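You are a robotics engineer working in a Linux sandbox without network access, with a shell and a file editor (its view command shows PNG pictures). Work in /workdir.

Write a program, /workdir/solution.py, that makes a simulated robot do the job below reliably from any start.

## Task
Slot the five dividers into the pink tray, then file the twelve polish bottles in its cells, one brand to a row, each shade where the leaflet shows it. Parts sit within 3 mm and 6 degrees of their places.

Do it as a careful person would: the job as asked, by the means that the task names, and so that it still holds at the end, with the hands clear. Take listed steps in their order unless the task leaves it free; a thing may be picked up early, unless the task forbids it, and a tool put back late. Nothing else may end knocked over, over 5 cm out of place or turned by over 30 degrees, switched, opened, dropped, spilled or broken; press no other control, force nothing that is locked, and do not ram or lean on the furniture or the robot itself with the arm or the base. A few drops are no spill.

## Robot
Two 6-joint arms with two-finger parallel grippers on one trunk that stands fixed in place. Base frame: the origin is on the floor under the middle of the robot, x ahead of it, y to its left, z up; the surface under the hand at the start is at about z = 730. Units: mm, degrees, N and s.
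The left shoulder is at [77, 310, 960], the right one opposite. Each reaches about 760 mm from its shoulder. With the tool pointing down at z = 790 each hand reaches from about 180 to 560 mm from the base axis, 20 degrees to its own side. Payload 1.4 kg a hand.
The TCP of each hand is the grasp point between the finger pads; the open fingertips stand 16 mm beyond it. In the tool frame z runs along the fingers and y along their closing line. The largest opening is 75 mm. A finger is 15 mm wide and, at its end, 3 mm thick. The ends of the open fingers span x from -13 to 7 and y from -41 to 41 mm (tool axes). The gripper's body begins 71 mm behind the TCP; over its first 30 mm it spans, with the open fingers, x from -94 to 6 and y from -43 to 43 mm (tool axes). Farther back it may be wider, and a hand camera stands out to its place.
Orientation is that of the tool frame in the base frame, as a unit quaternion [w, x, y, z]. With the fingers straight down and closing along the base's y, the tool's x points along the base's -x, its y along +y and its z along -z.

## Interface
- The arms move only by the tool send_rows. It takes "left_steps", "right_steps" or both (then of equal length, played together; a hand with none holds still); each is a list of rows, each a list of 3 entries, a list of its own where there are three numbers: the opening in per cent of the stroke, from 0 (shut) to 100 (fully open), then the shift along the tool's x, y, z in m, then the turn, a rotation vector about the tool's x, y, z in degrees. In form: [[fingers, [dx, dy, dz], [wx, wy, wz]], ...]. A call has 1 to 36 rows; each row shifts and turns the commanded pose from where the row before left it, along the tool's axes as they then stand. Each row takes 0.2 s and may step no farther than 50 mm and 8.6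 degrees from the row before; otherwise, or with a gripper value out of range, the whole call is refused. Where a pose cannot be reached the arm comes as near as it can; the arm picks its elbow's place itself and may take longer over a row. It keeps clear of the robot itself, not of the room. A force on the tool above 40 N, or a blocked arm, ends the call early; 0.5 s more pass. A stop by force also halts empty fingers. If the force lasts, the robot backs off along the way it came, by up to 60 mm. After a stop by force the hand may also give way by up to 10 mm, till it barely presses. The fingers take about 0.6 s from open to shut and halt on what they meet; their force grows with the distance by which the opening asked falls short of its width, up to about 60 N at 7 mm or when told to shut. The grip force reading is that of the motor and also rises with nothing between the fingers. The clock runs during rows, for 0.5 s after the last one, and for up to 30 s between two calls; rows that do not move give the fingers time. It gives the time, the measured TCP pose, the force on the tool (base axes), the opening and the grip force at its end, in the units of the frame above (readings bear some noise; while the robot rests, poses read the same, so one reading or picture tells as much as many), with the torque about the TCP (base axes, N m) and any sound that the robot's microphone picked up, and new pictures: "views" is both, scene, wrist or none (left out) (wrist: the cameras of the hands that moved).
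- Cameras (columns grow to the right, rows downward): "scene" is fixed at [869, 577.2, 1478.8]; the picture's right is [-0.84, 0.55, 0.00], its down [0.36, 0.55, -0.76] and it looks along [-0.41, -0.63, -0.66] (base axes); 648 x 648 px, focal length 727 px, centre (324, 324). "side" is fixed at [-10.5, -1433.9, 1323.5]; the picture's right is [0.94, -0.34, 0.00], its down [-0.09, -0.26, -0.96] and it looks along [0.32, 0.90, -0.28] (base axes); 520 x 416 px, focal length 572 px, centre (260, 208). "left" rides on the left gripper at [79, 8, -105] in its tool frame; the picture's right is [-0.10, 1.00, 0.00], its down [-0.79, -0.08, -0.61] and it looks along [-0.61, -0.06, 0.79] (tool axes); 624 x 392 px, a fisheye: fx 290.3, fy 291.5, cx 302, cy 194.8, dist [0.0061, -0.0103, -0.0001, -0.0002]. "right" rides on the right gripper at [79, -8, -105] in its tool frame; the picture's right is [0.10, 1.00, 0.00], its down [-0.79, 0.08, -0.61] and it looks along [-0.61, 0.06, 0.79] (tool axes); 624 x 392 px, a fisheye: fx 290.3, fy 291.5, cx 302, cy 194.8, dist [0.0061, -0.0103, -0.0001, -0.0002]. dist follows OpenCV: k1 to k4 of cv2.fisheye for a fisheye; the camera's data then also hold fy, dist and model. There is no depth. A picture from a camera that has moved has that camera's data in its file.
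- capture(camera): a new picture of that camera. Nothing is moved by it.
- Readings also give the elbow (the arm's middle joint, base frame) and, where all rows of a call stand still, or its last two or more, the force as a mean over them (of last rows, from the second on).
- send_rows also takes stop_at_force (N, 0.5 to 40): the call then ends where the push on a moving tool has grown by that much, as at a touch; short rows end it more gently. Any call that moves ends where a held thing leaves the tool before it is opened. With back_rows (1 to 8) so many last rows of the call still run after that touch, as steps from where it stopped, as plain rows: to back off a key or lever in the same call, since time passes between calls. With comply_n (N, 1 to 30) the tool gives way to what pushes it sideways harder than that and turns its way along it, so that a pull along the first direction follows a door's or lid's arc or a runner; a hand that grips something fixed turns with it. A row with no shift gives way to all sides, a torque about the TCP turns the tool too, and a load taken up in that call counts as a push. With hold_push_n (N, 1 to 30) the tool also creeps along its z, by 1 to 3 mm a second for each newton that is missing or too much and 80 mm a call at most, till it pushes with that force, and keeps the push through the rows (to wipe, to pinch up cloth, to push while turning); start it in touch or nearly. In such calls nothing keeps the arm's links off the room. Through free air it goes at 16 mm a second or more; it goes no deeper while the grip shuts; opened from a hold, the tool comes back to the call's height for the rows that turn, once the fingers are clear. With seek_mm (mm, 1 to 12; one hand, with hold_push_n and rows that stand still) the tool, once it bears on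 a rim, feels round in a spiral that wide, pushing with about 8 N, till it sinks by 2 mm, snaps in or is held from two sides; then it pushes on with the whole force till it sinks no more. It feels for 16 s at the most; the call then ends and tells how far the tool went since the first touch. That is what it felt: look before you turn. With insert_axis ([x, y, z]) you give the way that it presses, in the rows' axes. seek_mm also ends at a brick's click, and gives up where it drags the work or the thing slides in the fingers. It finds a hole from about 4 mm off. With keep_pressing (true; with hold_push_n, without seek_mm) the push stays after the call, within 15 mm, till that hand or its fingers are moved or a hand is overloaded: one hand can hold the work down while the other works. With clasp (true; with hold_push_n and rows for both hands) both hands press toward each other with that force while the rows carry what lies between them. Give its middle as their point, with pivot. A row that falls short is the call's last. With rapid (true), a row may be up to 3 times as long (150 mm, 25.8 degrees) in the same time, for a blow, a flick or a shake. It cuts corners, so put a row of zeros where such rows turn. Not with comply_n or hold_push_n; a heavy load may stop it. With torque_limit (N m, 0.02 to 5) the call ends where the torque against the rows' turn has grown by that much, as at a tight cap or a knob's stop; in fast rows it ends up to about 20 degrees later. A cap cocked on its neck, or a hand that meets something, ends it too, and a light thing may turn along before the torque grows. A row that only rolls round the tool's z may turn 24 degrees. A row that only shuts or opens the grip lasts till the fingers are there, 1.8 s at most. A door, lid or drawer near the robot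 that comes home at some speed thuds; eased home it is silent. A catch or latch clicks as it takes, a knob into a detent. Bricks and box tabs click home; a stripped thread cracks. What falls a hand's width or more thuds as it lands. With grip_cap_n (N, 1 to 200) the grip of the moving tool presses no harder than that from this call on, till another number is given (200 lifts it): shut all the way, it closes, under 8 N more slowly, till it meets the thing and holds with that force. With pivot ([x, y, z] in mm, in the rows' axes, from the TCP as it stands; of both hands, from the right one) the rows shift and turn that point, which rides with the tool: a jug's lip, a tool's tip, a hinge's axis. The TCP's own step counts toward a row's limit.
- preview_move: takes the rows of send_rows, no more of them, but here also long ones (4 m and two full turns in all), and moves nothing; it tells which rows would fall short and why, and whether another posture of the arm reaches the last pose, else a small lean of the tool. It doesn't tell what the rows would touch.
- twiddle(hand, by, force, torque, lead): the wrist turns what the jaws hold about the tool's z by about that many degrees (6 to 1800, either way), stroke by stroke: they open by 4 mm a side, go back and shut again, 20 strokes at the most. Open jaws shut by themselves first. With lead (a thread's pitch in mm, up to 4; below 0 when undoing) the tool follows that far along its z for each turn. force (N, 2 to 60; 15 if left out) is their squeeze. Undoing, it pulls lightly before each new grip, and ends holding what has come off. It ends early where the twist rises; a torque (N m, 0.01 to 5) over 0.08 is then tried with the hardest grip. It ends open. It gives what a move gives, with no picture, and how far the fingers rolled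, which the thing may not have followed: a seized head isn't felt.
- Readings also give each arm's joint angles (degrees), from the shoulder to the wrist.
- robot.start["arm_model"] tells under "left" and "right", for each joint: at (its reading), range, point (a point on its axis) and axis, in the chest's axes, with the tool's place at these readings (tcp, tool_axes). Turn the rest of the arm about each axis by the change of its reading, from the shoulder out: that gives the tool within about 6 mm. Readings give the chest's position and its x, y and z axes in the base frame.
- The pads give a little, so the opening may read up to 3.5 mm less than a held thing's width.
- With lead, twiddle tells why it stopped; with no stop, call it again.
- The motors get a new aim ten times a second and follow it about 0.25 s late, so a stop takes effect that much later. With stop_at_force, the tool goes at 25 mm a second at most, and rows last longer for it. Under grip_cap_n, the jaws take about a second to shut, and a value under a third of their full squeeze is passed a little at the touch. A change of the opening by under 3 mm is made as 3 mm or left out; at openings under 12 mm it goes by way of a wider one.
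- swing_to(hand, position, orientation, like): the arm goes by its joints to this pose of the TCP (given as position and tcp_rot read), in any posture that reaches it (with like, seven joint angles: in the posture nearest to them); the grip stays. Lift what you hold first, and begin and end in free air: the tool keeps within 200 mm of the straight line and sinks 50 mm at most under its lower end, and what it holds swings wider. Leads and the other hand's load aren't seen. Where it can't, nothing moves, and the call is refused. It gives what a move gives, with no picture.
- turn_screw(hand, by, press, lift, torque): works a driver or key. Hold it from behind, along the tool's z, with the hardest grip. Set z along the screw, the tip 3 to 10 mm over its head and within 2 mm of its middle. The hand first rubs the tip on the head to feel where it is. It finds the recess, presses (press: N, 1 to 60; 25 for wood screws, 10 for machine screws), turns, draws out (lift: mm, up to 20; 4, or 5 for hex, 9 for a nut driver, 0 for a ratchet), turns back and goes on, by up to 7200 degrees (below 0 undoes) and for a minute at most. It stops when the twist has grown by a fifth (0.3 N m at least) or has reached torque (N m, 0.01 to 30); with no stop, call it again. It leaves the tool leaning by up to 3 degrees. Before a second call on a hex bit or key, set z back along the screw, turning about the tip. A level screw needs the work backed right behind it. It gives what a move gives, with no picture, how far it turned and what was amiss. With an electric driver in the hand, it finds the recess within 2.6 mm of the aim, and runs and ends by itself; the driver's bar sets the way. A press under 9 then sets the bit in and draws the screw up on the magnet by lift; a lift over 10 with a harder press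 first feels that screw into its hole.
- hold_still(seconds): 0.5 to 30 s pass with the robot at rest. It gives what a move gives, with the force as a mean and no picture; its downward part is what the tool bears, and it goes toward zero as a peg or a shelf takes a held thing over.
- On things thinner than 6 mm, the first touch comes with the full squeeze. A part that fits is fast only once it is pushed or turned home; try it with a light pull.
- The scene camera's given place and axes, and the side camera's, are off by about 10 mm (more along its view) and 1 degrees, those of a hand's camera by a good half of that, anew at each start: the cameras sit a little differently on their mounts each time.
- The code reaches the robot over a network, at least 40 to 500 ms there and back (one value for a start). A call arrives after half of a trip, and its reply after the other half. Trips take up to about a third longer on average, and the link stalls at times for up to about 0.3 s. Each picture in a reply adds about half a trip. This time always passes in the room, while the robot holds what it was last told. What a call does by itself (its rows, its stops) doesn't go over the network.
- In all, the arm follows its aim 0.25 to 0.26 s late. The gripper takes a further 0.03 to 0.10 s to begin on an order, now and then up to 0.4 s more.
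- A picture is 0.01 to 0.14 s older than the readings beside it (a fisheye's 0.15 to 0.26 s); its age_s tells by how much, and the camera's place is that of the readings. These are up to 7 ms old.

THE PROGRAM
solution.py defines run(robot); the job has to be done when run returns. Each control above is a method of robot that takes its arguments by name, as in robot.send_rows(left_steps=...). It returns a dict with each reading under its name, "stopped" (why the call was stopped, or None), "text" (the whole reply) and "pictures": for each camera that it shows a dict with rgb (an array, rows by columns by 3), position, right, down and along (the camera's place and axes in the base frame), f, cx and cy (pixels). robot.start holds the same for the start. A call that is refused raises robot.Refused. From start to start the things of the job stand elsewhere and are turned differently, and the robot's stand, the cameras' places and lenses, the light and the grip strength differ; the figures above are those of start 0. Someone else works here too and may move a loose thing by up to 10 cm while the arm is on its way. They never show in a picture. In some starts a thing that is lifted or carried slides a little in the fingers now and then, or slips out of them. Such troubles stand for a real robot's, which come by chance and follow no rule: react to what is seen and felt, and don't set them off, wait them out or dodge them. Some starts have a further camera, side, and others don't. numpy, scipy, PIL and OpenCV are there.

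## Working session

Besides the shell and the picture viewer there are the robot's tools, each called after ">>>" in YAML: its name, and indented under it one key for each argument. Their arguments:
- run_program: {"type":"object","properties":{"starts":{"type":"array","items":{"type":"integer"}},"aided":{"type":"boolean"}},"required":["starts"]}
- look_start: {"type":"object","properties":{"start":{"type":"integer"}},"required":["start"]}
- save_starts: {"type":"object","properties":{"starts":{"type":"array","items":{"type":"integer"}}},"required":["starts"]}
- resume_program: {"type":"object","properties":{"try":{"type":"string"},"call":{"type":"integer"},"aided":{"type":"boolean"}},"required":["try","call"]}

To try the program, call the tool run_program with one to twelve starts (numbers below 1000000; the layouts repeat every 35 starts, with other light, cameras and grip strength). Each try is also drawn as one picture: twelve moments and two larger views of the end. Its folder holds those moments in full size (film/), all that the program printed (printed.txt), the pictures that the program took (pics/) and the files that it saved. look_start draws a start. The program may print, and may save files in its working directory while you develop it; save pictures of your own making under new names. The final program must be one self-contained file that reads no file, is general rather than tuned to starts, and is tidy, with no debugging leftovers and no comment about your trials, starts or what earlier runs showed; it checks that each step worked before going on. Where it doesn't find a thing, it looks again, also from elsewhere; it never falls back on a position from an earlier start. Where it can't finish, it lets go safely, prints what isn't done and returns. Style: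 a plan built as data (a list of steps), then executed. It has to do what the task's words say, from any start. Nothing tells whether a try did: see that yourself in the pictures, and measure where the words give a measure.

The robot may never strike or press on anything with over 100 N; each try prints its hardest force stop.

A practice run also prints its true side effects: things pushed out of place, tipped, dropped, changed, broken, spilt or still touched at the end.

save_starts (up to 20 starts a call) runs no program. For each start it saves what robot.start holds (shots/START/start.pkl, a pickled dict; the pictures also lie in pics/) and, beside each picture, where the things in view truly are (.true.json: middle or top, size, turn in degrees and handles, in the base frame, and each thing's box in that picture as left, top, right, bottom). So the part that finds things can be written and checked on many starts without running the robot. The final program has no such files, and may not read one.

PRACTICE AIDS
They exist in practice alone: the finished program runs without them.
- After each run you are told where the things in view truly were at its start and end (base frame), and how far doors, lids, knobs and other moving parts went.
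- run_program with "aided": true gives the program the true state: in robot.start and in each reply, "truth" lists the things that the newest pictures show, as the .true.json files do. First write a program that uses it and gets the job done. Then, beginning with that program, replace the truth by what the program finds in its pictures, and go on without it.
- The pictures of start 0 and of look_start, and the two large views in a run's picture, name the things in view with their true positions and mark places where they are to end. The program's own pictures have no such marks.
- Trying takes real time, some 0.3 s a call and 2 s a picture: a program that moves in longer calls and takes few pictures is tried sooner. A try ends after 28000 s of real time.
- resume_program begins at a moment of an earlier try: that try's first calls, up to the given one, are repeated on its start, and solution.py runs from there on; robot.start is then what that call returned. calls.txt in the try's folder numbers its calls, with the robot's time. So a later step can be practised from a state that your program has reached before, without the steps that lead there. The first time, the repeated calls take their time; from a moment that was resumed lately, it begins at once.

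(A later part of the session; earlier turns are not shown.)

```bash
cd /workdir && cat src/m_space.py src/n_scene.py
```

```text
# ---------------------------------------------------------------- planning

SAFE_LOW, SAFE_HIGH = JOINT_LOW + [3, 3, 26, 3, 3, 3], JOINT_HIGH - 3
HOVER = 36.0
TRAVEL_ROOM, CRUISING_HEIGHT = 14.0, 850.0
SIGHT = unit([-0.38, 0, 1])


def strain(q):
    """Cost of joint angles near their limits, infinite beyond them."""
    slack = np.minimum(q - SAFE_LOW, SAFE_HIGH - q)
    cost = (np.exp(-np.maximum(slack, 0) / [6, 6, 16, 6, 6, 6]) * [2, 2, 7, 2, 2, 2]).sum(-1)
    return np.where(slack.min(-1) < 0, np.inf, cost)


def room(arm, q, width, solids, load=()):
    """Least distance of an arm at joint angles q (n, 6), with balls that it carries, from the solids and its stand."""
    frames = links(arm.side, q)
    balls = np.concatenate([*(carried(frames[k], balls) for k, balls in LINK_BALLS.items()),
                            *(carried(frames[-1], balls) for balls in (hand_balls(arm.side, width), *load))], 1)
    return np.minimum(clearance(balls, STAND), clearance(carried(arm.pose_at(q) @ inverse(frames[-1]), balls), solids))


def route(arm, goal, width, solids, load=()):
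    """Joint angles to pass through on a free way to the goal, or None; an empty hand keeps above the bottles if it can."""
    ends = np.array([arm.link, goal])
    end_points, end_room = forward(arm.side, ends)[:, :3, 3], room(arm, ends, width, solids, load)
    free = {}

    def is_free(a, b):
        key = (a.tobytes(), b.tobytes())
        if key not in free:
            q = np.linspace(a, b, int(np.abs(b - a).max() / 1.5) + 2)
            apart = np.linalg.norm(forward(arm.side, q)[:, None, :3, 3] - end_points, axis=-1)
            needed = np.minimum((end_room - 2 + 0.1 * apart).min(1), TRAVEL_ROOM)
            free[key] = all((room(arm, q[k::3], width, solids, load) >= needed[k::3]).all() for k in range(min(3, len(q))))
        return free[key]

    def detours(q):
        pose = forward(arm.side, q)
        inward = -heading(bearing(pose[:3, 3] - shoulder(arm.side)))
        up, back = grid([0, 25, 55, 90, 140], [0, 25, 60, 120]).T[:, 1:, None]
        joints = backward(arm.side, shift(up * Z + back * inward) @ pose)
        return [q, *joints[np.isfinite(strain(joints))]]

    ways = [(ends[0], a, b, ends[1]) for a in detours(ends[0]) for b in detours(ends[1])]
    points = forward(arm.side, np.array(ways))[..., :3, 3] + arm.errors.usual
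    legs = np.linalg.norm(np.diff(points, axis=1), axis=-1)
    too_low = np.maximum(CRUISING_HEIGHT - points[:, 1:3, 2], 0).sum(1) * np.clip(legs[:, 1] / 30 - 1, 0, 4)
    for k in np.argsort(legs.sum(1) + too_low * (not load)):
        start, a, b, end = ways[k]
        if is_free(start, a) and is_free(b, end) and is_free(a, b):
            return [q for before, q in zip(ways[k], ways[k][1:]) if np.any(q != before)]
    return None


def rest_joints(arm):
    outward = -45 * arm.side
    return backward(arm.side, hand_pose(shoulder(arm.side) + 290 * heading(outward) + 20 * Z, outward))


def vantage(arm, point, azimuth, distance, tilt, solids, screens=()):
    """Joint angles near the wishes at which the hand's camera sees a point past the screens, or None."""
    swing, lean, farther, roll = grid(np.arange(-90, 91, 15), np.arange(-20, 61, 10), [0, 40, 80, 140], np.arange(-60, 61, 30)).T
    poses = hand_pose(0 * X, azimuth + swing, lean) @ nudged(np.eye(4), roll[:, None] * np.r_[0, 0, 0, SIGHT])
    eyes = point - (distance + farther)[:, None] * (poses[:, :3, :3] @ SIGHT)
    q = arm.joints_for(shift(eyes - poses[:, :3, :3] @ arm.mount[:3, 3]) @ poses)
    cost = strain(q) + np.abs(swing) / 20 + np.abs(lean - tilt) / 12 + farther / 30 + np.abs(roll) / 40
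    share = np.linspace(0.15, 0.9, 12)[:, None]
    beams = np.concatenate([point + share * (eyes[:, None] - point), np.broadcast_to(22 * (1 - share), (len(q), 12, 1))], -1)
    cost += np.clip(-clearance(beams, screens), 0, 15) / 3
    order = np.argsort(cost)[:np.isfinite(cost).sum()]
    for first in range(0, len(order), 100):
        batch = q[order[first:first + 100]]
        free = batch[room(arm, batch, STROKE, solids) > TRAVEL_ROOM]
        if len(free):
            return free[0]
    return None


@dataclass
class Move:
    """How a thing gets somewhere: by which arm, in which grip, and to which pose."""
    thing: Thing
    arm: Arm
    grip: Grips
    target: np.ndarray
    cost: float

    def sweep(self):
        """Balls that fill the hand where it takes the thing and where it leaves it, and the thing there."""
        tools = np.array([self.thing.pose @ self.grip.taking, self.target @ self.grip.holding])
        hand = carried(np.concatenate([tools, raised(tools, HOVER)]), hand_balls(self.arm.side, self.grip.opening))
        return np.vstack([*hand, *(solid.placed(self.target).balls() for solid in self.thing.shape.solids)])


def reach_costs(arms, tools, wanted):
    """Rough cost, for each arm, of reaching tool poses; only the wanted ones are examined."""
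    wanted = np.broadcast_to(wanted, (len(arms),) + tools.shape[:-2])
    costs = np.full(wanted.shape, np.inf)
    for arm, cost, chosen in zip(arms, costs, wanted):
        cost[chosen] = strain(arm.joints_for(tools[chosen], 0))
    return costs


def work_costs(arms, tools, openings, solids, wanted):
    """Cost, for each arm, of working at tool poses among the solids, and of hovering over them."""
    wanted, openings = np.broadcast_to(wanted, (len(arms),) + tools.shape[:-2]), np.broadcast_to(openings, tools.shape[:-2])
    costs = np.full((len(arms), openings.size), np.inf)
    tools, openings = tools.reshape(-1, 4, 4), openings.ravel()
    for arm, cost, chosen in zip(arms, costs, wanted):
        chosen = np.flatnonzero(chosen)
        for batch in np.array_split(chosen, len(chosen) // 300 + 1):
            cost[batch] = 0
            for height in (0, HOVER):
                if len(batch):
                    q = arm.joints_for(raised(tools[batch], height))
                    cost[batch] += strain(q) / 2
                    q, batch = q[np.isfinite(cost[batch])], batch[np.isfinite(cost[batch])]
                if len(batch):
                    least = room(arm, q, openings[batch], solids)
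                    cost[batch] += np.where(least < 1.5, np.inf, 8 * np.exp(-np.abs(least) / 4))
                    batch = batch[np.isfinite(cost[batch])]
    return costs.reshape(wanted.shape)


def choose_move(arms, thing, grips, picks, targets, solids, onward=None):
    """The easiest move to one of the targets, or None.

    picks is the cost of taking the thing by each arm in each grip, onward that of finishing from the target."""
    ends = [picks] if onward is None else [picks, onward]
    wanted = np.isfinite(ends).any(0)[:, None]

    def totals(costs):
        return sum((end[:, None] + costs).min((0, 2)) for end in ends)

    rough = np.concatenate([totals(reach_costs(arms, batch[:, None] @ grips.holding, wanted))
                            for batch in np.array_split(targets, len(targets) // 100 + 1)])
    order = np.argsort(rough)[:np.isfinite(rough).sum()]
    for batch in np.array_split(order, len(order) // 16 + 1)[:12] if len(order) else ():
        costs = work_costs(arms, targets[batch, None] @ grips.holding, grips.opening, solids, wanted)
        best = totals(costs).argmin()
        if np.isfinite(totals(costs)[best]):
            arm, grip = np.unravel_index((picks + costs[:, best]).argmin(), picks.shape)
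            return Move(thing, arms[arm], grips[grip], targets[batch[best]], totals(costs)[best])
    return None
# ---------------------------------------------------------- what is where

AWKWARD, EASY, DETOUR = 4.0, 14.0, 6.0
GROUND_SOLIDS = [block([-900, -900, -100], [900, 900, MAT_TOP - BOARD_TOP]), block([*-BOARD_HALF, -100], [*BOARD_HALF, 0])]
CLUTTER = [block([-900, MAT_HALF_WIDTH + 14, -100], [900, 900, 22]).placed(turn(2, k)) for k in (0, 180)]


def cell(row, column):
    """A bottle's place in the tray's frame; rows count from the back, columns from the left."""
    return flat_pose((1 - row) * PITCH, (1.5 - column) * PITCH, TRAY_FLOOR, 0)


class Tray:
    """The tray as a thing that can be drawn nearer by one of its walls."""
    middle, weight = TRAY_HEIGHT / 2 * Z, 0.0
    solids = [Solid.upright(np.where(out[:2], TRAY_WALL / 2, TRAY_HALF), 0, TRAY_HEIGHT, 0, out[:2] * (TRAY_HALF - TRAY_WALL / 2))
              for out in FACES] + [Solid.upright(TRAY_HALF, 0, TRAY_FLOOR)]

    def grips(self, pose):
        x, side, tilt = grid([-PITCH, 0], [-1, 1], np.arange(0, 46, 5)).T
        poses = pinch(np.c_[x, side * (TRAY_HALF[1] - TRAY_WALL / 2), 0 * x] + (TRAY_HEIGHT - 6) * Z, 0, tilt, 6)
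        return Grips(poses, poses, np.full(len(poses), TRAY_WALL), tilt / 15)


class Scene:
    """The things on the table as they were last seen, and how to move one among the others."""

    def __init__(self, table, arms, sheet, rows):
        self.table, self.arms, self.sheet = table, arms, sheet
        self.tray, self.home = Thing('tray', Tray(), table.tray), table.tray
        self.dividers = [Thing(f'{size} divider {k + 1}', shape, place=slot)
                         for size, shape in (('long', LONG), ('short', SHORT)) for k, slot in enumerate(shape.slots)]
        columns = sorted(range(4), key=lambda column: abs((table.tray @ cell(1, column))[1, 3]))
        self.bottles = [Thing(names[column], BOTTLES[names[column]], place=cell(row, column))
                        for row, names in enumerate(rows) for column in columns]
        self.things, self.feet = self.dividers + self.bottles, []

    def note_feet(self):
        """The feet that the dividers stand in stay on the board."""
        self.feet = [foot.placed(thing.pose) for thing in self.dividers if thing.pose is not None for foot in thing.shape.feet]

    def follow_tray(self, drawn=False):
        """Let the things in the tray go along with what was last learnt of its place."""
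        if not drawn and np.linalg.norm(difference(self.table.tray, self.tray.pose)) > 15:
            self.home = self.table.tray @ inverse(self.tray.pose) @ self.home
        for thing in self.things:
            if thing.pose is not None and box_distance(thing.middle, self.tray.pose, TRAY_HALF) < 0:
                thing.pose = self.table.tray @ inverse(self.tray.pose) @ thing.pose
        self.tray.pose = self.table.tray

    def solids(self, *without):
        return ([solid.placed(self.table.board) for solid in GROUND_SOLIDS + CLUTTER]
                + [solid.placed(self.sheet) for solid in Leaflet.solids] + self.feet + self.screens(*without))

    def screens(self, *without):
        known = [thing for thing in (self.tray, *self.things) if thing.pose is not None and thing not in without]
        return [solid for thing in known for solid in thing.solids]

    def sight(self, thing, pose, view):
        """A copy of a view, blank where other bottles hide a thing; for a thing in the tray it goes along with the tray."""
        view, middle = copy.copy(view), apply(pose, thing.shape.middle)
        if self.table.in_tray(middle):
            view.pose, view.tray = self.table.tray @ inverse(view.tray) @ view.pose, self.table.tray
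        nearer = [other for other in self.bottles if other is not thing and other.pose is not None
                  and 0 < (other.middle - view.eye) @ unit(middle - view.eye) < np.linalg.norm(middle - view.eye)]
        view.blank(apply(other.pose, part) for other in nearer for kind, part in other.shape.brand.parts.items() if kind != 'glass')
        return view

    def ridges(self, held):
        """The top edges of the dividers that are in their slots, in the tray's frame."""
        return [thing.shape.outline.only(thing.shape.outline.kinds == 'ridge').placed(thing.place)
                for thing in self.dividers if thing is not held and self.is_seated(thing)]

    def loose_bottles(self):
        return [thing for thing in self.bottles if thing.pose is not None and not self.table.in_tray(thing.middle)]

    def misplacement(self, thing):
        """How far a thing is from its place, in millimetres and in degrees."""
        centred = shift(thing.shape.middle)
        steps = [difference(thing.pose @ centred, self.table.tray @ thing.place @ turn(2, k) @ centred) for k in thing.shape.turns]
        if len(steps) > 4:
            return np.linalg.norm(steps[0][:3]), np.degrees(np.arccos(min(thing.pose[2, 2], 1)))
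        return np.linalg.norm(steps[0][:3]), min(np.linalg.norm(step[3:]) for step in steps)

    def is_seated(self, thing):
        return thing.pose is not None and np.less(self.misplacement(thing), thing.shape.tolerance).all()

    def is_standing(self, thing):
        return thing.pose is not None and is_upright(thing.pose)

    def has_faces(self, thing):
        """Whether a thing is a standing bottle that isn't round."""
        return thing in self.bottles and self.is_standing(thing) and len(thing.shape.turns) <= 4

    def is_unclear(self, thing):
        """Whether a thing has to be looked at from several sides before it is taken."""
        return not thing.examined and (self.has_faces(thing) or not self.is_standing(thing))

    def free_spots(self, thing, radius):
        """Points on the board with nothing else within a radius."""
        points = apply(self.table.board, grid(np.arange(-130, 131, 26), np.arange(-255, 256, 30), [0]))
        balls = np.concatenate([points[:, None] + [10 * Z, 35 * Z, 60 * Z], np.zeros((len(points), 3, 1))], -1)
        return points[(clearance(balls, self.solids(thing)[2:], 99) > radius) & ~self.table.in_tray(points)]

    def standing_places(self, thing, step):
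        return (shift(self.free_spots(thing, 32))[:, None] @ turn(2, np.arange(0, 360, step))).reshape(-1, 4, 4)

    def lying_places(self, thing):
        middles = shift(self.free_spots(thing, 55) + thing.shape.brand.half[0] * Z)[:, None] @ turn(2, np.arange(0, 360, 30))
        return middles.reshape(-1, 4, 4) @ turn(1, 90) @ shift(-thing.shape.middle)

    def picks(self, thing, solids):
        """A thing's grips, and the cost of taking it in each by each arm."""
        grips = thing.shape.grips(thing.pose)
        return grips, grips.cost + work_costs(self.arms, thing.pose @ grips.taking, grips.opening, solids, True)

    def own_move(self, thing, solids, tray):
        """The first move of the easiest way that stands a thing up or takes it to its place in a tray, or None."""
        grips, picks = self.picks(thing, solids)
        upright = is_upright(thing.pose)
        goals = tray @ thing.place @ turn(2, thing.shape.turns) if upright else self.standing_places(thing, 30)
        move = choose_move(self.arms, thing, grips, picks, goals, solids)
        if isinstance(thing.shape, Divider) or not np.isfinite(picks).any() or move and move.cost < EASY:
            return move
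        stops = self.standing_places(thing, 20) if upright else self.lying_places(thing)
        some_goals = goals[::len(goals) // 40 | 1, None]
        onward = work_costs(self.arms, some_goals @ grips.holding, grips.opening, solids, upright | (grips.cost < 1)).min(1)
        detour = choose_move(self.arms, thing, grips, picks, stops, solids, onward + grips.cost + DETOUR)
        return min(filter(None, (move, detour)), key=lambda move: move.cost, default=None)

    def tray_move(self, thing, without, to_beat):
        """A move of the tray that makes a thing's own move easier and leaves it near where it was found, or None."""
        inside = [other for other in self.things if other.pose is not None and self.table.in_tray(other.middle)]
        solids, options = self.solids(self.tray, *inside, *without), []
        for pull, yaw in grid([0, 25, 42], [0, -10, 10, -20, 20]):
            target = self.home @ flat_pose(-pull, 0, 0, yaw)
            walls = [solid.placed(target) for solid in Tray.solids]
            if clearance(np.vstack([wall.balls() for wall in walls])[None], solids[2:])[0] > 6:
                move = self.own_move(thing, self.solids(self.tray, thing, *inside, *without) + walls, target)
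                options.append((move.cost + 1.5 + pull / 40 + abs(yaw) / 10 if move else np.inf, target))
        cost, target = min(options, key=lambda option: option[0], default=(np.inf, None))
        if cost >= to_beat or np.linalg.norm(difference(target, self.tray.pose)) < 7:
            return None
        return choose_move(self.arms, self.tray, *self.picks(self.tray, solids), target[None], solids)

    def clearing_move(self, bottle, sweep):
        """A move that takes a bottle out of the way of balls, or None."""
        solids = self.solids(bottle)
        if not is_upright(bottle.pose):
            return self.own_move(bottle, solids, self.table.tray)
        places = self.standing_places(bottle, 30)
        apart = np.linalg.norm(places[:, None, :2, 3] - sweep[:, :2], axis=-1) - sweep[:, 3]
        return choose_move(self.arms, bottle, *self.picks(bottle, solids), places[apart.min(1) > 40], solids)

    def next_move(self, thing):
        """The next move toward getting a thing to its place: its own, or that of the tray or of a bottle in the way."""
        direct = self.own_move(thing, self.solids(thing), self.table.tray)
        if direct and (direct.cost < AWKWARD or isinstance(thing.shape, Bottle) and is_upright(thing.pose)):
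            return direct
        others = [bottle for bottle in self.loose_bottles() if bottle is not thing]
        move = self.own_move(thing, self.solids(thing, *others), self.table.tray)
        if is_upright(thing.pose):
            move = self.tray_move(thing, others, move.cost if move else np.inf) or move
        if move is None or direct and move.thing is thing and direct.cost < move.cost + DETOUR:
            return direct
        sweep = move.sweep()
        gap, bottle = min(((clearance(sweep[None], other.solids)[0], other) for other in others),
                          key=lambda pair: pair[0], default=(99, None))
        return (self.clearing_move(bottle, sweep) or direct) if gap < 6 else move
```

```bash
cd /workdir && cat src/h_things.py src/i_divider.py src/j_bottle.py
```

```text
# ------------------------------------------------------------------ things


def is_upright(pose):
    return pose[2, 2] > np.cos(np.radians(20))


@dataclass
class Grips:
    """Ways to hold a thing: the tool's poses in its frame as the fingers shut and once they hold it."""
    taking: np.ndarray
    holding: np.ndarray
    width: np.ndarray
    cost: np.ndarray
    PLAY = 13.0

    @property
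    def opening(self):
        return self.width + self.PLAY

    def __getitem__(self, which):
        return Grips(self.taking[which], self.holding[which], self.width[which], self.cost[which])


def pinch(points, azimuth, tilt, beyond):
    """Tool poses whose fingertips pass points by so many millimetres."""
    return hand_pose(points, azimuth, tilt) @ shift(np.multiply.outer(beyond - 16, Z))


@dataclass
class Stage:
    """A part of a held thing's way down: poses to pass through, how near the last it must get along its axes, and
    whether a picture has to show that."""
    poses: list
    tolerance: tuple
    seen: bool = True


def way_down(place, tolerance):
    return [Stage([raised(place, 54)], (7, 7, 12)), Stage([raised(place, 38), raised(place, 0.5)], tolerance)]


@dataclass(eq=False)
class Thing:
    """A divider or a bottle. Its frame has its origin under its middle and z up through it.

    It keeps the views that show it best, and the poses at which it was looked for in vain."""
    name: str
    shape: object
    pose: np.ndarray = None
    place: np.ndarray = None
    views: list = field(default_factory=list)
    missed: list = field(default_factory=list)
    examined: bool = False

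    @property
    def middle(self):
        return apply(self.pose, self.shape.middle)

    @property
    def solids(self):
        return [solid.placed(self.pose) for solid in self.shape.solids]


def closest(views, point, count=6):
    """The views that show a point largest."""
    return sorted((view for view in views if view.shows(view.project(point))), key=lambda view: -view.scale_at(point))[:count]


def refine(shape, pose, views, deviations, reaches, about=None):
    """Fit a shape's pose to its edges in the views, searching so many millimetres wide in turn.

    The deviations tell how far it may be off, along and about the axes of a frame (its own, if none is given).
    Returns the pose and how well it matches."""
    about = pose if about is None else about
    if not views:
        return pose, Match(0, 0)
    within, x = inverse(about) @ pose, np.zeros(6)

    def moved(x):
        return about @ nudged(np.eye(4), x) @ within

    for reach in reaches:
        guess = moved(x)
        matches = [(view, *shape.match_edges(view, guess, reach * view.scale_at(guess[:3, 3]))) for view in views]

        def residuals(x):
            trial = moved(x)
            return np.concatenate([((view.project(apply(trial, points)) - pixels) * normals).sum(1)
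                                   for view, points, pixels, normals, _ in matches])

        x, _, left = solve(residuals, x, loose(deviations), max(0.5, reach / 3), noise=max(1.0, reach / 2), rounds=2)
    return moved(x), Match((np.abs(left) < 1.2).sum(), sum(match[-1] for match in matches))
# ---------------------------------------------------------------- dividers

PITCH = 41.0


class Divider:
    """A white plate that stands on its edge, its length along its x."""
    HEIGHT, THICKNESS, NOTCH = 26.0, DIVIDER_THICKNESS, 6.0
    turns, weight, tolerance = (0, 180), 0.0, (2.8, 4)

    def __init__(self, length, slots, notches=()):
        self.length, self.slots = length, slots
        self.solids = [Solid.upright((length / 2, self.THICKNESS / 2), 0, self.HEIGHT)]
        self.ends = grid([-length / 2, length / 2], [0], [0])
        self.feet = [Solid.upright((6, 9), 0, 10, 0, (side * (length / 2 - 15), 0)) for side in (-1, 1)]
        self.middle = self.HEIGHT / 2 * Z
        ends = np.sort(np.r_[-length / 2, length / 2, [x + side * self.NOTCH / 2 for x in notches for side in (-1, 1)]])
        top = ends[:, None] * X + self.HEIGHT * Z
        self.outline = Outline.join([Outline.line(a, b, Y, 'ridge', 2.5) for a, b in zip(top[::2], top[1::2])]
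                                    + [Outline.line(p - 0.4 * Y, p + 0.4 * Y, (-1) ** k * X, 'end', 0.25, 0.1)
                                       for k, p in enumerate(top)])

    def grips(self, pose):
        """Pinches on the top edge from which the hand's camera sees the near end; a hand short of room leans aside."""
        from_end, azimuth, tilt, lean = grid([58, 46, 34, 22], [0, 180], np.arange(-20, 41, 5), [0, -3, 3, -6, 6]).T
        pads = (from_end - self.length / 2)[:, None] * heading(azimuth) + (self.HEIGHT - 7) * Z
        holding = pinch(pads, azimuth, tilt, 7)
        return Grips(shift(pads) @ turn(0, lean) @ shift(-pads) @ holding, holding, np.full(len(pads), self.THICKNESS),
                     (58 - from_end) / 8 + np.abs(tilt - 5) / 15 + np.maximum(tilt - 25, 0) / 5 + np.abs(lean) / 1.5)

    def way_in(self, place, grip):
        """The near end dips into its slot first and nudges the tray along, so that the far end clears the rim."""
        flip, half = turn(2, 180 * (grip.holding[0, 0] > 0)), self.length / 2

        def over(ahead, height, rise):
            return place @ flip @ shift([ahead - half, 0, height]) @ turn(1, -np.degrees(rise / self.length)) @ shift(half * X) @ flip

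        return [Stage([over(11, 58, 8)], (14, 14, 14)), Stage([over(4.2, 29, 8)], (2.4, 1.4, 4)),
                Stage([over(-2.6, 17.5, 8), over(-2.6, 13, 4)], (14, 14, 6), False), Stage([over(-1, 0, 0)], (14, 14, 6), False)]

    def way_down(self, place):
        """The way back into the feet that it stood in."""
        return [Stage([raised(place, 44)], (14, 14, 14)), Stage([raised(place, 15)], (6, 1.2, 4)), Stage([place], (14, 14, 4), False)]

    def fit(self, pose, views, table):
        """The pose that the edges show, and its match; in a slot a divider can only be too high, elsewhere it is level."""
        for slot in (table.tray @ slot @ turn(2, k) for slot in self.slots for k in self.turns):
            if np.abs(apply(pose, self.ends) - apply(slot, self.ends)).max() < 8:
                return refine(self, slot, views, (0.7, 0.7, 3, 0.02, 2, 0.3), (5, 3, 2, 1))
        level = flat_pose(*pose[:2, 3], table.footing(pose[:3, 3]), bearing(pose[:3, 0]))
        return refine(self, level, views, (6, 6, 0.05, 0.02, 0.02, 6), (5, 3, 2, 1))

    def fit_held(self, pose, view):
        return refine(self, pose, [view], (3, 1.5, 0.05, 0.02, 0.02, 1), (4, 2, 1))

    def match_edges(self, view, pose, reach):
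        lines = Profiles(view, self.outline.placed(pose), max(reach, 2))
        ridge = lines.white_ridge(self.THICKNESS * view.scale_at(apply(pose, self.outline.points)))
        score = np.where((self.outline.kinds == 'ridge')[:, None], ridge, lines.rise(lines.colours.min(-1)))
        found, pixels = lines.best(score, 12)
        return self.outline.points[found], pixels[found], lines.normals[found], view.shows(lines.pixels).sum()


LONG = Divider(160.0, [flat_pose(x, 0, TRAY_FLOOR, 90) for x in (PITCH / 2, -PITCH / 2)], (-PITCH, 0, PITCH))
SHORT = Divider(119.0, [flat_pose(0, y, TRAY_FLOOR, 0) for y in (0, PITCH, -PITCH)])


def find_dividers(views, table, shapes, taken):
    """Poses of standing dividers of these shapes, from the white ridges that the views agree on outside the taken solids."""
    steps = np.arange(-330.0, 331)
    plane = table.board @ shift(Divider.HEIGHT * Z)
    points = grid(steps, steps, [0])
    total, weight = np.zeros((2, len(steps), len(steps)), np.float32)
    for view in views:
        ridges = cv2.morphologyEx((view.rgb * view.gain).min(-1), cv2.MORPH_TOPHAT, np.ones((7, 7), np.uint8))
        pixels = view.project(apply(plane, points)).reshape(len(steps), -1, 2)
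        total += view.shows(pixels) * np.minimum(view.lookup(ridges, pixels), 50)
        weight += view.shows(pixels)
    free = (box_distance(points, np.eye(4), BOARD_HALF) < -3) & ~table.in_tray(apply(plane, points))
    for solid in taken:
        free &= solid.distance(apply(plane, points)) > 5
    evidence = total / (weight + 0.3) * free.reshape(weight.shape)
    found = []
    for shape in shapes:
        best, length = (-np.inf, None), int(shape.length)
        for yaw in np.arange(0, 180, 2.0):
            rotation = cv2.getRotationMatrix2D((330, 330), -yaw, 1)
            turned = cv2.blur(cv2.warpAffine(evidence, rotation, evidence.shape), (2, 1))
            on, piece = (cv2.blur(turned, (1, n)) for n in (length, 15))
            within, beyond = ([np.roll(piece, side * (length // 2 + out), 0) for side in (-1, 1)] for out in (-8, 8))
            score = np.minimum(on, 2 * np.minimum(*within)) - sum(beyond) / 4 - np.maximum(np.roll(on, 7, 1), np.roll(on, -7, 1))
            if score.max() > best[0]:
                best = (score.max(), plane @ turn(2, yaw) @ shift(points[score.argmax()] - shape.HEIGHT * Z))
        pose, match = shape.fit(best[1], views, table)
        found.append(pose if match.share > 0.7 else None)
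        if match.share > 0.7:
            evidence.ravel()[box_distance(apply(plane, points), pose, np.array([length / 2, 0])) < 6] = 0
    return found
# ----------------------------------------------------------------- bottles

LIQUID_HEIGHT = 24.0


def perceived(colours):
    """Lab values of colours, with lightness counting half."""
    flat = np.float32(np.clip(colours, 0, 255) / 255).reshape(-1, 1, 3)
    return cv2.cvtColor(flat, cv2.COLOR_RGB2Lab).reshape(np.shape(colours)) * np.float32([0.5, 1, 1])


PALETTE = perceived(grid(*[np.arange(4, 256, 8)] * 3))


def palette_index(colours):
    levels = np.clip(colours, 0, 255).astype(np.int32) >> 3
    return levels[..., 0] << 10 | levels[..., 1] << 5 | levels[..., 2]


def tone(colour, lights, wood=(0,), glare=(0,), tolerance=7.0):
    """For each palette entry, its likeness to a colour in several lights, with mirrored wood and glare on it."""
    light, wood, glare = grid(lights, wood, glare).T[..., None]
    looks = perceived((light * np.array(colour) + wood * WOOD_COLOUR) * (1 - glare) + 235 * glare)
    apart = np.min([np.square(PALETTE - look).sum(1) for look in looks], 0)
    return np.float32(1 / (1 + apart / (2 * tolerance ** 2)) ** 2)


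GROUND = np.max([tone(WOOD_COLOUR, (0.7, 0.85, 1, 1.15, 1.3), tolerance=4), tone(MAT_COLOUR, (0.7, 0.85, 1, 1.2), tolerance=3),
                 tone((235, 230, 225), (0.7, 0.85, 1, 1.1), tolerance=4), tone((235, 65, 155), (0.5, 0.7, 0.9, 1.1))], 0)


def hull_points(profile, squareness=2.0, depth=1.0):
    """Points round a convex body, from its half widths at several heights and the shape of its section."""
    circle = heading(np.arange(4, 360, 9.0))[:, :2]
    section = circle / np.linalg.norm(circle, squareness, axis=1, keepdims=True) * [depth, 1]
    return np.vstack([np.c_[half * section, np.full(len(section), z)] for z, half in profile])


def silhouettes(parts, eye, spacing=2.0):
    """The edges of stacked convex parts that can be seen from the eye; glass hides nothing."""
    sight = unit(40 * Z - eye)
    across = unit(np.cross(sight, X if abs(sight[2]) > 0.7 else Z))
    axes = np.stack([across, np.cross(sight, across), sight], 1)

    def flat(points):
        seen = (points - eye) @ axes
        return seen[:, :2] / seen[:, 2:] * np.linalg.norm(40 * Z - eye)

    lines, covers = [], []
    for kind in sorted(parts, key=lambda kind: abs(np.clip(eye[2], *parts[kind][[0, -1], 2]) - eye[2]) - (kind == 'glass')):
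        order = cv2.convexHull(np.float32(flat(parts[kind])), returnPoints=False).ravel()
        loop = parts[kind][np.r_[order, order[0]]]
        corners = flat(loop)
        sides = np.diff(corners, axis=0)
        run = np.r_[0, np.cumsum(np.linalg.norm(sides, axis=1))]
        at = np.linspace(0, run[-1], int(run[-1] / spacing), endpoint=False)
        points = np.stack([np.interp(at, run, loop[:, k]) for k in range(3)], 1)
        line = Outline(points, unit(np.roll(points, -1, 0) - np.roll(points, 1, 0)), unit(points.mean(0) - points),
                       np.full(len(points), kind))
        for normals, limits in covers:
            line = line.only((flat(line.points) @ normals.T - limits).max(1, initial=-1) > 1)
        lines.append(line)
        if kind != 'glass':
            normals = unit(sides[:, ::-1] * [1, -1])
            covers.append((normals, (normals * corners[:-1]).sum(1)))
    return Outline.join(lines)


class Brand:
    """The make of a bottle: its size, its droop when it lies, the white ring on its top, its parts and their colours."""

    def __init__(self, size, turns, droop, ring, parts, tones):
        self.half, self.height, self.droop = np.array(size[:2]) / 2, size[2], droop
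        self.turns, self.parts, self.tones = turns, parts, tones
        self.neck, self.width = parts['cap'][0, 2], 2 * parts['cap'][0, 0]
        circle = heading(np.arange(0, 360, 18.0))
        self.ring = Outline(ring[0] * circle + ring[1] * Z, np.cross(Z, circle), -circle, np.full(len(circle), 'ring'))
        marks = [np.vstack([grid([16, 24, 31], [0.7 * self.half[0]], [-50, 0, 50], [0.06]),
                            grid([16, 28], [self.half[1] + 3], [-90, 90], [-0.06])]),
                 grid(self.neck + np.array([5, 15, 25]), [self.width / 2], [-40, 0, 40], [0.035 * ('cap' in tones)]),
                 grid([self.neck - 2], [self.width / 2], [-50, 0, 50], [0.06 * ('collar' in tones)]),
                 grid([self.height], [3], [0, 120, 240], [0.07])]
        self.marks, self.mark_parts = np.vstack(marks), np.repeat(range(len(marks)), [len(part) for part in marks])
        girth = self.half[1] * (1.12 if 'glass' in parts else 1)
        self.solids = [Solid.upright((girth, girth), 0, self.neck - 3, girth),
                       Solid.upright((self.width / 2,) * 2, self.neck - 3, self.height, self.width / 2)]

    def standing_grips(self):
        azimuth, tilt = grid(np.arange(0, 360, 10), [-20, -10, 0, 10, 20, 28, 35, 41, 47, 53]).T
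        poses = pinch((self.height - 12) * Z, azimuth, tilt, 11)
        return Grips(poses, poses, np.full(len(poses), self.width), np.abs(tilt - 15) / 15)

    def lying_grips(self):
        """Pinches on the cap or the body of a bottle that lies with its x downward."""
        height, flip, swing, tilt, beyond = grid([self.height - 12, self.neck + 12, 28, 17, 7], [-1, 1], [-24, -12, 0, 12, 24],
                                                 np.r_[-50:41:10, 45, 49, 53], [7, 2]).T
        on_cap = height > self.neck
        poses = pinch(height[:, None] * Z, 90 - 90 * flip + swing, tilt + 90 * flip, beyond)
        cost = np.abs(swing) / 8 + (7 - beyond) / 2 + ~on_cap * (2 + (28 - height) / 10)
        grips = Grips(poses, poses, np.where(on_cap, self.width, 2 * self.half[1]), cost)
        return grips[~on_cap | (clearance(carried(poses, hand_balls(0, self.width)), self.solids[:1]) > 0)]


BLACK_TONE = tone((22, 18, 15), (0.6, 1, 1.6), glare=(0, 0.1))
SILVER = Brand((31, 33, 80), (0, 180), 1, (8.1, 79.4), {
    'glass': hull_points([(0, 15.4), (2, 16.3), (20, 16), (32, 15.3), (39, 13.5), (43, 10)], 5, 0.93),
    'liquid': hull_points([(7.8, 10.5), (20, 13.1), (30, 14.1), (36, 13.7), (43.6, 9.3)], 2.65, 0.94),
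    'collar': hull_points([(44.8, 10), (48.5, 10)]),
    'cap': hull_points([(48.5, 9), (79.3, 9)])}, {'collar': BLACK_TONE})
BLACK = Brand((29, 29, 84), range(0, 360, 15), 4, (7, 84), {
    'liquid': hull_points([(5.2, 10.5), (14, 10.9), (24, 10.5), (34, 10), (39.4, 6.3)]),
    'collar': hull_points([(40, 8.7), (44, 8.7)]),
    'cap': hull_points([(44, 8.4), (83.5, 8.4)])}, {'collar': tone((50, 110, 110), (0.6, 1, 1.3)), 'cap': BLACK_TONE})
GOLD = Brand((26, 26, 72), range(0, 360, 90), 0, (7, 72), {
    'glass': hull_points([(0, 12.3), (2, 12.9), (33, 12.9), (36, 12), (38.5, 8)], 7),
    'liquid': hull_points([(7.6, 6.5), (20, 9.5), (28, 10.1), (32, 10.1), (36, 7)], 4),
    'cap': hull_points([(38.6, 8.5), (71.5, 8.5)])}, {'cap': tone((150, 95, 30), (0.6, 0.8, 1, 1.25, 1.5), glare=(0, 0.15))})


class Bottle:
    """One shade of a brand."""
    ends, tolerance = grid([0], [0], [0, 25]), (2.2, 4)

    def __init__(self, brand, colour):
        self.brand, self.printed = brand, perceived(0.8 * np.array(colour) + 15)
        self.tones = dict(brand.tones, liquid=tone(colour, (0.35, 0.5, 0.7), (0.03, 0.2), (0, 0.15)),
                          ring=tone(colour, (0.8, 1.05), glare=(0, 0.2, 0.4, 0.55)))
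        like = np.array([self.tones.get(kind, np.full(len(PALETTE), 0.2)) for kind in ('liquid', 'cap', 'collar', 'ring')])
        self.odds = np.float32(like / (like + GROUND + 0.3))
        self.solids, self.turns, self.middle = brand.solids, brand.turns, brand.height / 2 * Z
        self.weight = brand.half.prod() / SILVER.half.prod()

    def grips(self, pose):
        return self.brand.standing_grips() if is_upright(pose) else self.brand.lying_grips()

    def way_in(self, place, grip):
        return way_down(place, (1.3, 1.3, 4))

    def way_down(self, place):
        return way_down(place, (8, 8, 4))

    def fit(self, pose, views, table, reaches=(5, 3, 2, 1.5)):
        """The pose that the edges show, and its match; a bottle stands or lies flat unless leaning fits far better."""
        ground = table.footing(apply(pose, LIQUID_HEIGHT * Z))
        if is_upright(pose):
            rest = flat_pose(*pose[:2, 3], ground, bearing(pose[:3, 0]))
            about, flat, leaning = raised(rest, LIQUID_HEIGHT), (6, 6, 0.05, 0.02, 0.02, 0.02), (6, 6, 3, 6, 6, 0.02)
        else:
            about = flat_pose(*pose[:2, 3], ground + self.brand.half[0], bearing(pose[:3, 2]))
            rest, swing = about @ turn(1, 90 + self.brand.droop), 8 if len(views) > 1 else 0.3
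            flat, leaning = (6, 6, 0.05, 0.02, 0.02, swing), (6, 6, swing / 8, 0.02, swing, swing)
        resting = refine(self, rest, views, flat, reaches, about)
        if resting[1].share > 0.55:
            return resting
        tilted = refine(self, pose, views, leaning, reaches, about)
        return tilted if tilted[1].share > resting[1].share + 0.08 else resting

    def fit_held(self, pose, view):
        """A held bottle's pose and its match; it has stayed as it was in the fingers unless a slip fits far better."""
        firm = refine(self, pose, [view], (1, 0.5, 0.7, 0.2, 0.5, 0.2), (3, 2, 1.5, 1), view.tool)
        slipped = refine(self, pose, [view], (3, 0.7, 5, 0.5, 6, 0.5), (9, 6, 4, 2.5, 1.5, 1), view.tool)
        return slipped if slipped[1].share > firm[1].share + 0.1 else firm

    def face_score(self, pose, view):
        """How plainly a view shows edges where those of the glass's foot and of the liquid would be."""
        outline = silhouettes(self.brand.parts, apply(inverse(pose), view.eye), 1.5)
        outline = outline.only(np.isin(outline.kinds, ('glass', 'liquid')))
        lines = Profiles(view, outline.placed(pose), 0)
        looks = cv2.blur(perceived(lines.colours), (1, 5))
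        step = np.linalg.norm(lines.rise(looks, 1) + lines.rise(looks, 2), axis=-1)[:, 0] / 2
        ridge = np.linalg.norm(lines.at(looks, 0) - (lines.at(looks, 3) + lines.at(looks, -3)) / 2, axis=-1)[:, 0]
        edge = np.hypot(step, ridge)
        glass = lines.shown[:, 0] & (outline.kinds == 'glass') & (outline.points[:, 2] < 18)
        liquid = lines.shown[:, 0] & (outline.kinds == 'liquid')
        return (edge / (edge + 3))[glass].sum() / max(glass.sum(), 10) + 0.1 * step[liquid].sum() / max(liquid.sum(), 10)

    def fit_faces(self, pose, views):
        """The pose of a standing bottle, turned as the views show its flat faces, and the weight of these views."""
        yaws, middle = np.arange(0, self.turns[1], 6.0), apply(pose, LIQUID_HEIGHT * Z)
        scores, total = np.zeros(len(yaws)), 0.0
        for view in views:
            own, match = refine(self, pose, [view], (0.7, 0.7, 0.05, 0.02, 0.02, 0.02), (1.5, 1))
            shown = view.shows(view.project(apply(own, self.brand.parts['glass']))).mean()
            weight = (match.share > 0.35) * (shown * min(view.scale_at(middle), 2) * unit(view.eye - middle)[2]) ** 2
            scores += weight * np.array([self.face_score(own @ turn(2, yaw), view) for yaw in yaws])
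            total += weight
        fine = np.arange(0, self.turns[1], 0.25)
        smooth = np.exp(-0.5 * (wrap(fine[:, None] - yaws, self.turns[1]) / 7.5) ** 2) @ scores
        return pose @ turn(2, fine[smooth.argmax()]), total

    def outline(self, eye, spacing):
        outline = silhouettes({kind: part for kind, part in self.brand.parts.items() if kind != 'glass'}, eye, spacing)
        if unit(eye - self.brand.height * Z)[2] < 0.25:
            return outline
        return Outline.join([outline.only(outline.points[:, 2] < self.brand.height - 2), self.brand.ring])

    def match_edges(self, view, pose, reach):
        outline = self.outline(apply(inverse(pose), view.eye), max(2.0, 2.5 / view.scale_at(pose[:3, 3])))
        outline = outline.only(box_distance(apply(pose, outline.points), view.tray, np.r_[TRAY_HALF, TRAY_HEIGHT + 4]) > 0)
        lines = Profiles(view, outline.placed(pose), max(reach, 1.5))
        index, looks = palette_index(lines.colours), perceived(lines.colours)
        like = np.full(index.shape, 0.2, np.float32)
        for kind, likeness in self.tones.items():
            like[outline.kinds == kind] = likeness[index[outline.kinds == kind]]
        inside, outside = np.maximum(lines.at(like, 3), lines.at(like, 5)), lines.at(like, -4)
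        step = np.linalg.norm(lines.rise(looks), axis=-1) * np.sqrt(inside) * (inside >= outside)
        white = lines.colours.min(-1)
        ridge = 0.2 * (lines.at(white, 0) - np.maximum(lines.at(white, -4), lines.at(white, 4))) * np.sqrt(lines.at(like, 6))
        found, pixels = lines.best(np.where((outline.kinds == 'ring')[:, None], ridge, step), 3.5)
        return outline.points[found], pixels[found], lines.normals[found], view.shows(lines.pixels).sum()


BOTTLES = {'red': Bottle(SILVER, (215, 35, 25)), 'grey': Bottle(SILVER, (150, 175, 190)),
           'pink': Bottle(SILVER, (240, 125, 175)), 'blue': Bottle(SILVER, (20, 50, 175)),
           'orange': Bottle(BLACK, (235, 100, 25)), 'white': Bottle(BLACK, (225, 222, 220)),
           'purple': Bottle(BLACK, (90, 30, 150)), 'green': Bottle(BLACK, (40, 150, 55)),
           'yellow': Bottle(GOLD, (230, 195, 30)), 'teal': Bottle(GOLD, (15, 135, 145)),
           'brown': Bottle(GOLD, (85, 40, 25)), 'black': Bottle(GOLD, (28, 26, 28))}
```

```bash
cd /workdir && cat src/e_arm.py src/f_table.py
```

```text
# --------------------------------------------------------------------- arm

LAG_RISING, LAG_FALLING = np.array([[0.2, 0.4, 0.37, 0.48, 0.4, 0.3], [0.22, 0.8, 0.6, 0.54, 0.42, 0.3]])
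LAG_BY_REACH, SAG_BY_LOAD = np.array([[0, 0.058, 0, 0, 0, 0], [0, 0.013, 0.02, 0.3, 0.22, 0]])
GEAR_PLAY = np.array([0.14, 0.04, 0.0, 0.04, 0.09, 0.04])
UNLOADED = np.array([1, 0, 0, 0, 1, 1])


class Mishap(Exception):
    """A step did not go as it should; the things that it concerned have to be looked at again."""


class Errors:
    """Gaussian-process model of how far the hand truly is from where its motors say."""
    SPREAD = np.r_[25, 25, 8, 0.5, 0.5, [2.0] * 6, [1.0] * 3]
    LOCAL = ((35.0, 1.0, 0.12), (8.0, 0.7, 0.07))
    MEMORY = 70

    def __init__(self, side):
        self.side = side
        self.records, self.usual = [], np.zeros(3)
        self.joints, self.weights, self.precision = np.zeros((0, 6)), np.zeros(0), np.zeros((0, 0))

    def features(self, q):
        tool = forward(self.side, q)
        stand = lever(tool[..., :3, 3] - shoulder(self.side))[..., :5]
        hand = np.concatenate([tool[..., :3, :3], 0 * tool[..., :3, :3]], -2)
        return np.concatenate([stand, jacobian(self.side, q), hand], -1) * self.SPREAD

    def covariance(self, a, b):
        Fa, Fb = (self.features(q).reshape(-1, len(self.SPREAD)) for q in (a, b))
        apart = np.square(a[:, None] - b).sum(-1)
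        return Fa @ Fb.T + sum(np.kron(np.exp(-apart / (2 * span ** 2)), np.diag(np.repeat([mm, degrees], 3) ** 2))
                               for span, mm, degrees in self.LOCAL)

    def learn(self, q, offset, doubt):
        self.records.append((q, offset, doubt))
        if len(self.records) > self.MEMORY:
            del self.records[self.MEMORY // 4]
        joints, offsets, doubts = zip(*self.records)
        self.joints, self.usual = np.array(joints), np.median(offsets, 0)[:3]
        self.precision = np.linalg.inv(self.covariance(self.joints, self.joints) + block_diag(*doubts))
        self.weights = self.precision @ np.concatenate(offsets)

    def offset(self, q):
        rows, weights = q.reshape(-1, 6), self.weights.reshape(-1, 6)
        out = self.features(rows) @ np.einsum('nij,ni->j', self.features(self.joints), weights)
        apart = np.square(rows[:, None] - self.joints).sum(-1)
        for span, mm, degrees in self.LOCAL:
            out += np.exp(-apart / (2 * span ** 2)) @ weights * np.repeat([mm, degrees], 3) ** 2
        return out.reshape(q.shape)

    def doubt(self, q):
        shared = self.covariance(q[None], self.joints)
        return self.covariance(q[None], q[None]) - shared @ self.precision @ shared.T


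class Arm:
    """One arm: its readings, what it was last told, and where its hand truly is."""

    def __init__(self, robot, name):
        self.robot, self.name, self.side = robot, name, SIDES[name]
        self.errors = Errors(self.side)
        self.link, self.bias, self.trim = np.zeros(6), np.zeros(6), np.eye(4)
        self.read(robot.start)
        self.told = forward(self.side, self.q)
        self.opening, self.load, self.adrift, self.gains = STROKE, 0.0, False, []
        self.mount = inverse(forward(self.side, self.q)) @ View(robot.start['pictures'][name]).pose

    def read(self, reply):
        q = np.array(reply[f'{self.name}_joint angles'], float)[[0, 1, 3, 4, 5, 6]]
        miss = np.array(reply[f'{self.name}_position']) - forward(self.side, q)[:3, 3]
        J = jacobian(self.side, q)[:3]
        self.q = q + J.T @ np.linalg.solve(J @ J.T + 8 * np.eye(3), miss)
        self.link = np.clip(self.link, self.q - GEAR_PLAY, self.q + GEAR_PLAY)
        self.width = reply[f'{self.name}_width']

    def pose_at(self, q):
        return nudged(forward(self.side, q), self.errors.offset(q))

    @property
    def pose(self):
        """Where the hand is, by the model of its errors and by what its camera saw last."""
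        return self.trim @ self.pose_at(self.link)

    def joints_for(self, T, rounds=2):
        q = backward(self.side, shift(-self.errors.usual) @ T)
        for _ in range(rounds):
            q = backward(self.side, nudged(T, -self.errors.offset(q)))
        return q

    def order(self, control, **arguments):
        """Call one of the robot's controls; raises Mishap where the arm was refused, was stopped or fell short."""
        try:
            reply = control(**arguments)
            self.read(reply)
            trouble = reply['stopped'] or 'out of reach' in reply['text'] and 'out of reach'
        except self.robot.Refused as refusal:
            trouble = str(refusal)
        if trouble:
            self.told, self.adrift = forward(self.side, self.q), True
            raise Mishap(f'the {self.name} arm stopped short: {trouble}')

    def jump(self, q):
        """Let the robot go to these joint angles by itself, which also sets anew what its rows count from."""
        pose = forward(self.side, q)
        self.order(self.robot.swing_to, hand=self.name, position=pose[:3, 3].tolist(), like=np.insert(q, 2, 0).tolist(),
                   orientation=np.roll(Rotation.from_matrix(pose[:3, :3]).as_quat(), 1).tolist())
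        self.told, self.trim, self.adrift = pose, np.eye(4), False

    def send(self, commands, opening=None):
        """Play joint commands, one to a row."""
        self.opening = self.opening if opening is None else float(np.clip(opening, 0, STROKE))
        rows = []
        for pose in forward(self.side, commands - self.bias):
            whole = difference(pose, self.told)
            for parts in range(int(max(np.linalg.norm(whole[:3]) / 49, np.linalg.norm(whole[3:]) / 8.5)) + 1, 0, -1):
                along, about = (difference(pose, self.told) / parts).reshape(2, 3) @ self.told[:3, :3]
                along, about = along.round(1), about.round(2)
                rows.append([100 * self.opening / STROKE, (along / 1000).tolist(), about.tolist()])
                self.told = self.told @ nudged(np.eye(4), np.r_[along, about])
        for first in range(0, len(rows), 36):
            self.order(self.robot.send_rows, **{f'{self.name}_steps': rows[first:first + 36]})

    def follow(self, path, opening=None):
        """Pass along a path of joint angles, leading each moving joint by what friction and load hold back."""
        path = np.array(path)
        direct = np.clip(path, np.minimum(self.link, path[-1]), np.maximum(self.link, path[-1]))
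        path = np.where(np.abs(direct - path).max(0) < 0.4, direct, path)
        still = np.abs(path - self.link).max(0) < 0.05
        link, way, commands = self.link, np.zeros(6), []
        for q, leverage in zip(path, jacobian(self.side, path)[:, 2]):
            moving = np.abs(q - link) > 0.02
            way, link = np.where(moving, np.sign(q - link), way), np.where(moving, q, link)
            lag = np.where(way > 0, LAG_RISING, LAG_FALLING) + GEAR_PLAY + LAG_BY_REACH * np.abs(leverage)
            commands.append(np.where(still, self.q, q + way * lag) + self.load * SAG_BY_LOAD * leverage)
        self.send(commands + commands[-1:], opening)

    def glide(self, *goals, pace):
        """Take the hand straight through poses nearby, by so many millimetres a row, and learn the joints' bias from it."""
        path = [self.pose]
        for goal in goals:
            step = difference(goal, path[-1])
            rows = int(max(np.linalg.norm(step[:3]), 3 * np.linalg.norm(step[3:])) / pace) + 1
            path += list(nudged(path[-1], np.arange(1, rows + 1)[:, None] / rows * step))
        joints, start = self.joints_for(inverse(self.trim) @ np.array(path[1:]), 3), self.link
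        self.follow(joints)
        self.bias += 0.12 * np.clip(self.link - joints[-1], -0.3, 0.3) * (np.abs(joints[-1] - start) > 0.15) * UNLOADED

    def swing(self, stations, opening=None):
        """Go by the joints through these angles, slowing at each."""
        path, self.trim = [self.link], np.eye(4)
        for q in stations:
            step = difference(forward(self.side, q), forward(self.side, path[-1]))
            rows = max(np.linalg.norm(step[:3]) / 45, np.linalg.norm(step[3:]) / 8, np.abs(q - path[-1]).max() / 12)
            path += list(path[-1] + eased(int(1.5 * rows) + 3)[:, None] * (q - path[-1]))
        self.follow(path, opening)

    def set_fingers(self, opening):
        self.send([self.q] * 4, opening)


def eased(rows):
    t = np.arange(1, rows + 1) / rows
    return t * t * (3 - 2 * t)
# ------------------------------------------------------ looking at the table

TABLE_MIDDLE = shift([450, 0, BOARD_TOP])
WOOD_COLOUR, MAT_COLOUR = np.array([200.0, 174, 132]), np.array([100.0, 132, 128])


def find_rectangle(view, votes, around, span, half):
    """Pose of the rectangle, near a pose and at its height, whose pixels have more votes than its surroundings."""
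    cell, band = 4.0, 20.0
    steps = np.arange(-span, span + 1, cell)
    points = grid(steps, steps, [0])
    sizes = [tuple(2 * np.round((half[::-1] + margin) / cell).astype(int) + 1) for margin in (0, band)]
    inner, outer = (np.prod(size) for size in sizes)
    votes = np.float32(votes * view.clear)
    best = (-np.inf, around)
    for yaw in np.arange(-30, 31, 3):
        plane = around @ turn(2, yaw)
        flat = view.lookup(votes, view.project(apply(plane, points))).reshape(len(steps), -1)
        within, widened = (cv2.boxFilter(flat, -1, size, normalize=False, borderType=cv2.BORDER_CONSTANT) for size in sizes)
        score = (within / inner - (widened - within) / (outer - inner)).ravel()
        if score.max() > best[0]:
            best = (score.max(), plane @ shift(points[score.argmax()]))
    return best[1]


def box_distance(points, pose, half):
    """Signed distance from a box, or in the plane from a rectangle where half has two entries."""
    over = np.abs((points - pose[:3, 3]) @ pose[:3, :len(half)]) - half
    return np.linalg.norm(np.maximum(over, 0), axis=-1) + np.minimum(over.max(-1), 0)


class Table:
    """Where the board and the tray are. Every picture is placed by their edges."""
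    TRAY_DOUBT = loose(3, 3, 1.5)

    def __init__(self, robot):
        self.robot = robot
        self.board = self.tray = None
        self.ridges = []

    def capture(self, camera):
        return View(self.robot.capture(camera=camera)['pictures'][camera])

    def footing(self, points):
        """Height of what lies under points: the tray's floor, the board or the mat."""
        return (np.where(box_distance(points, self.board, BOARD_HALF) < 0, BOARD_TOP, MAT_TOP)
                + TRAY_FLOOR * self.in_tray(points))

    def in_tray(self, points):
        return box_distance(points, self.tray, TRAY_HALF) < 0

    def locate(self, view):
        """Search a picture for the board and the tray; tells whether the board was found."""
        red = tints(view.rgb)[0]
        self.board = find_rectangle(view, np.clip(red - np.median(red), -0.25, 0.15), TABLE_MIDDLE, 600, BOARD_HALF)
        self.tray = self.board
        self.balance(view, [])
        self.board = self.find_board(view)
        self.tray = self.find_tray(view)
        self.place(view, view.pose, np.diag([20.0, 20, 10, 2, 2, 2]) ** 2, self.tray)
        return view.match['board'].share > 0.6

    def find_board(self, view):
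        colours = view.rgb * view.gain
        return find_rectangle(view, 1.0 * is_wood(colours) - is_mat(colours), self.board, 440, BOARD_HALF)

    def find_tray(self, view):
        rise = shift(TRAY_HEIGHT / 2 * Z)
        return find_rectangle(view, is_pink(view.rgb * view.gain), self.board @ rise, 320, TRAY_HALF + 3) @ inverse(rise)

    def balance(self, view, earlier):
        """Set a picture's gains so that board and mat have their usual colours, keeping near its camera's earlier gains."""
        points = apply(self.board, grid(np.arange(-190, 191, 10), np.arange(-320, 321, 10), [0]))
        outside = box_distance(points, self.board, BOARD_HALF)
        pixels = view.project(points)
        usable = view.shows(pixels) & (box_distance(points, self.tray, TRAY_HALF) > 30)
        colours = view.lookup(view.rgb, pixels)
        red = tints(colours)[0]
        wood = usable & (outside < -10)
        if wood.sum() >= 20:
            mat = usable & (outside > 10) & (red < np.median(red[wood]) - 0.25)
            gains, weights = [], []
            for part, usual in ((wood, WOOD_COLOUR), (mat, MAT_COLOUR)):
                if part.sum() >= 20:
                    middle = np.median(colours[part], 0)
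                    gains.append(np.log(usual / (middle + 1)))
                    weights.append(min(part.sum(), 200) * np.where(middle < 240, 1, 0.1))
            earlier.append(np.average(gains, 0, weights))
        if earlier:
            usual = np.median(earlier[:16], 0)
            view.gain = np.float32(np.exp(usual + np.clip(np.mean(earlier[-1] - usual), -0.08, 0.08)))

    def place(self, view, guess, doubt, tray=None):
        """Set a view's pose, starting from a guess, and the tray's where the view shows it well."""
        tray, tray_doubt = (self.tray, self.TRAY_DOUBT) if tray is None else (tray, self.TRAY_DOUBT / 9)
        spread = np.sqrt(np.diag(doubt))
        widest = np.clip(4 * spread[:3].max() + 15 * spread[3:].max(), 16, 40)
        view.pose = guess
        x, gained, view.match = fit_view(view, self.board, tray, self.ridges, block_diag(np.linalg.inv(doubt), tray_doubt),
                                         np.r_[np.geomspace(widest, 2, 7), 2])
        view.pose = nudged(guess, x[:6])
        shared = gained[:6, 6:]
        view.information = gained[:6, :6] - shared @ np.linalg.solve(gained[6:, 6:] + tray_doubt, shared.T)
        view.has_tray = any(view.match[kind].found > 40 and view.match[kind].share > 0.45 for kind in ('tray', 'ridge'))
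        if view.has_tray:
            self.tray = slid(tray, x[6:])
        view.tray = self.tray

    def place_by_hand(self, view, arm, q):
        """Place a picture that an arm took at these joint angles, and teach the arm where its hand was."""
        tool = arm.pose_at(q)
        guess = view.pose = tool @ arm.mount
        hide_hand(view, tool, arm.width)
        self.balance(view, arm.gains)
        to_eye = lever(view.eye - tool[:3, 3])
        doubt = to_eye @ (4 * arm.errors.doubt(q) + np.diag([1, 1, 1, 0.2, 0.2, 0.2]) ** 2) @ to_eye.T
        if not arm.errors.records:
            guess = self.board @ inverse(self.find_board(view)) @ guess
            doubt = np.diag([20.0, 20, 15, 3, 3, 3]) ** 2
        self.place(view, guess, doubt)
        self.balance(view, arm.gains)
        if not view.has_tray and view.match['board'].share > 0.4:
            self.place(view, guess, doubt, self.find_tray(view))
        view.tool = view.pose @ inverse(arm.mount)
        view.placed = view.match['board'].share > (0.2 if view.has_tray else 0.45)
        if view.placed:
            noise = np.linalg.inv(to_eye.T @ view.information @ to_eye + 1e-4 * np.eye(6))
            arm.errors.learn(q, difference(view.tool, forward(arm.side, q)), 2 * noise + np.diag([0.25] * 3 + [0.05] * 3) ** 2)
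        return view

    def look(self, arm):
        view = self.place_by_hand(self.capture(arm.name), arm, arm.link)
        arm.trim = view.tool @ inverse(arm.pose_at(arm.link))
        return view
```

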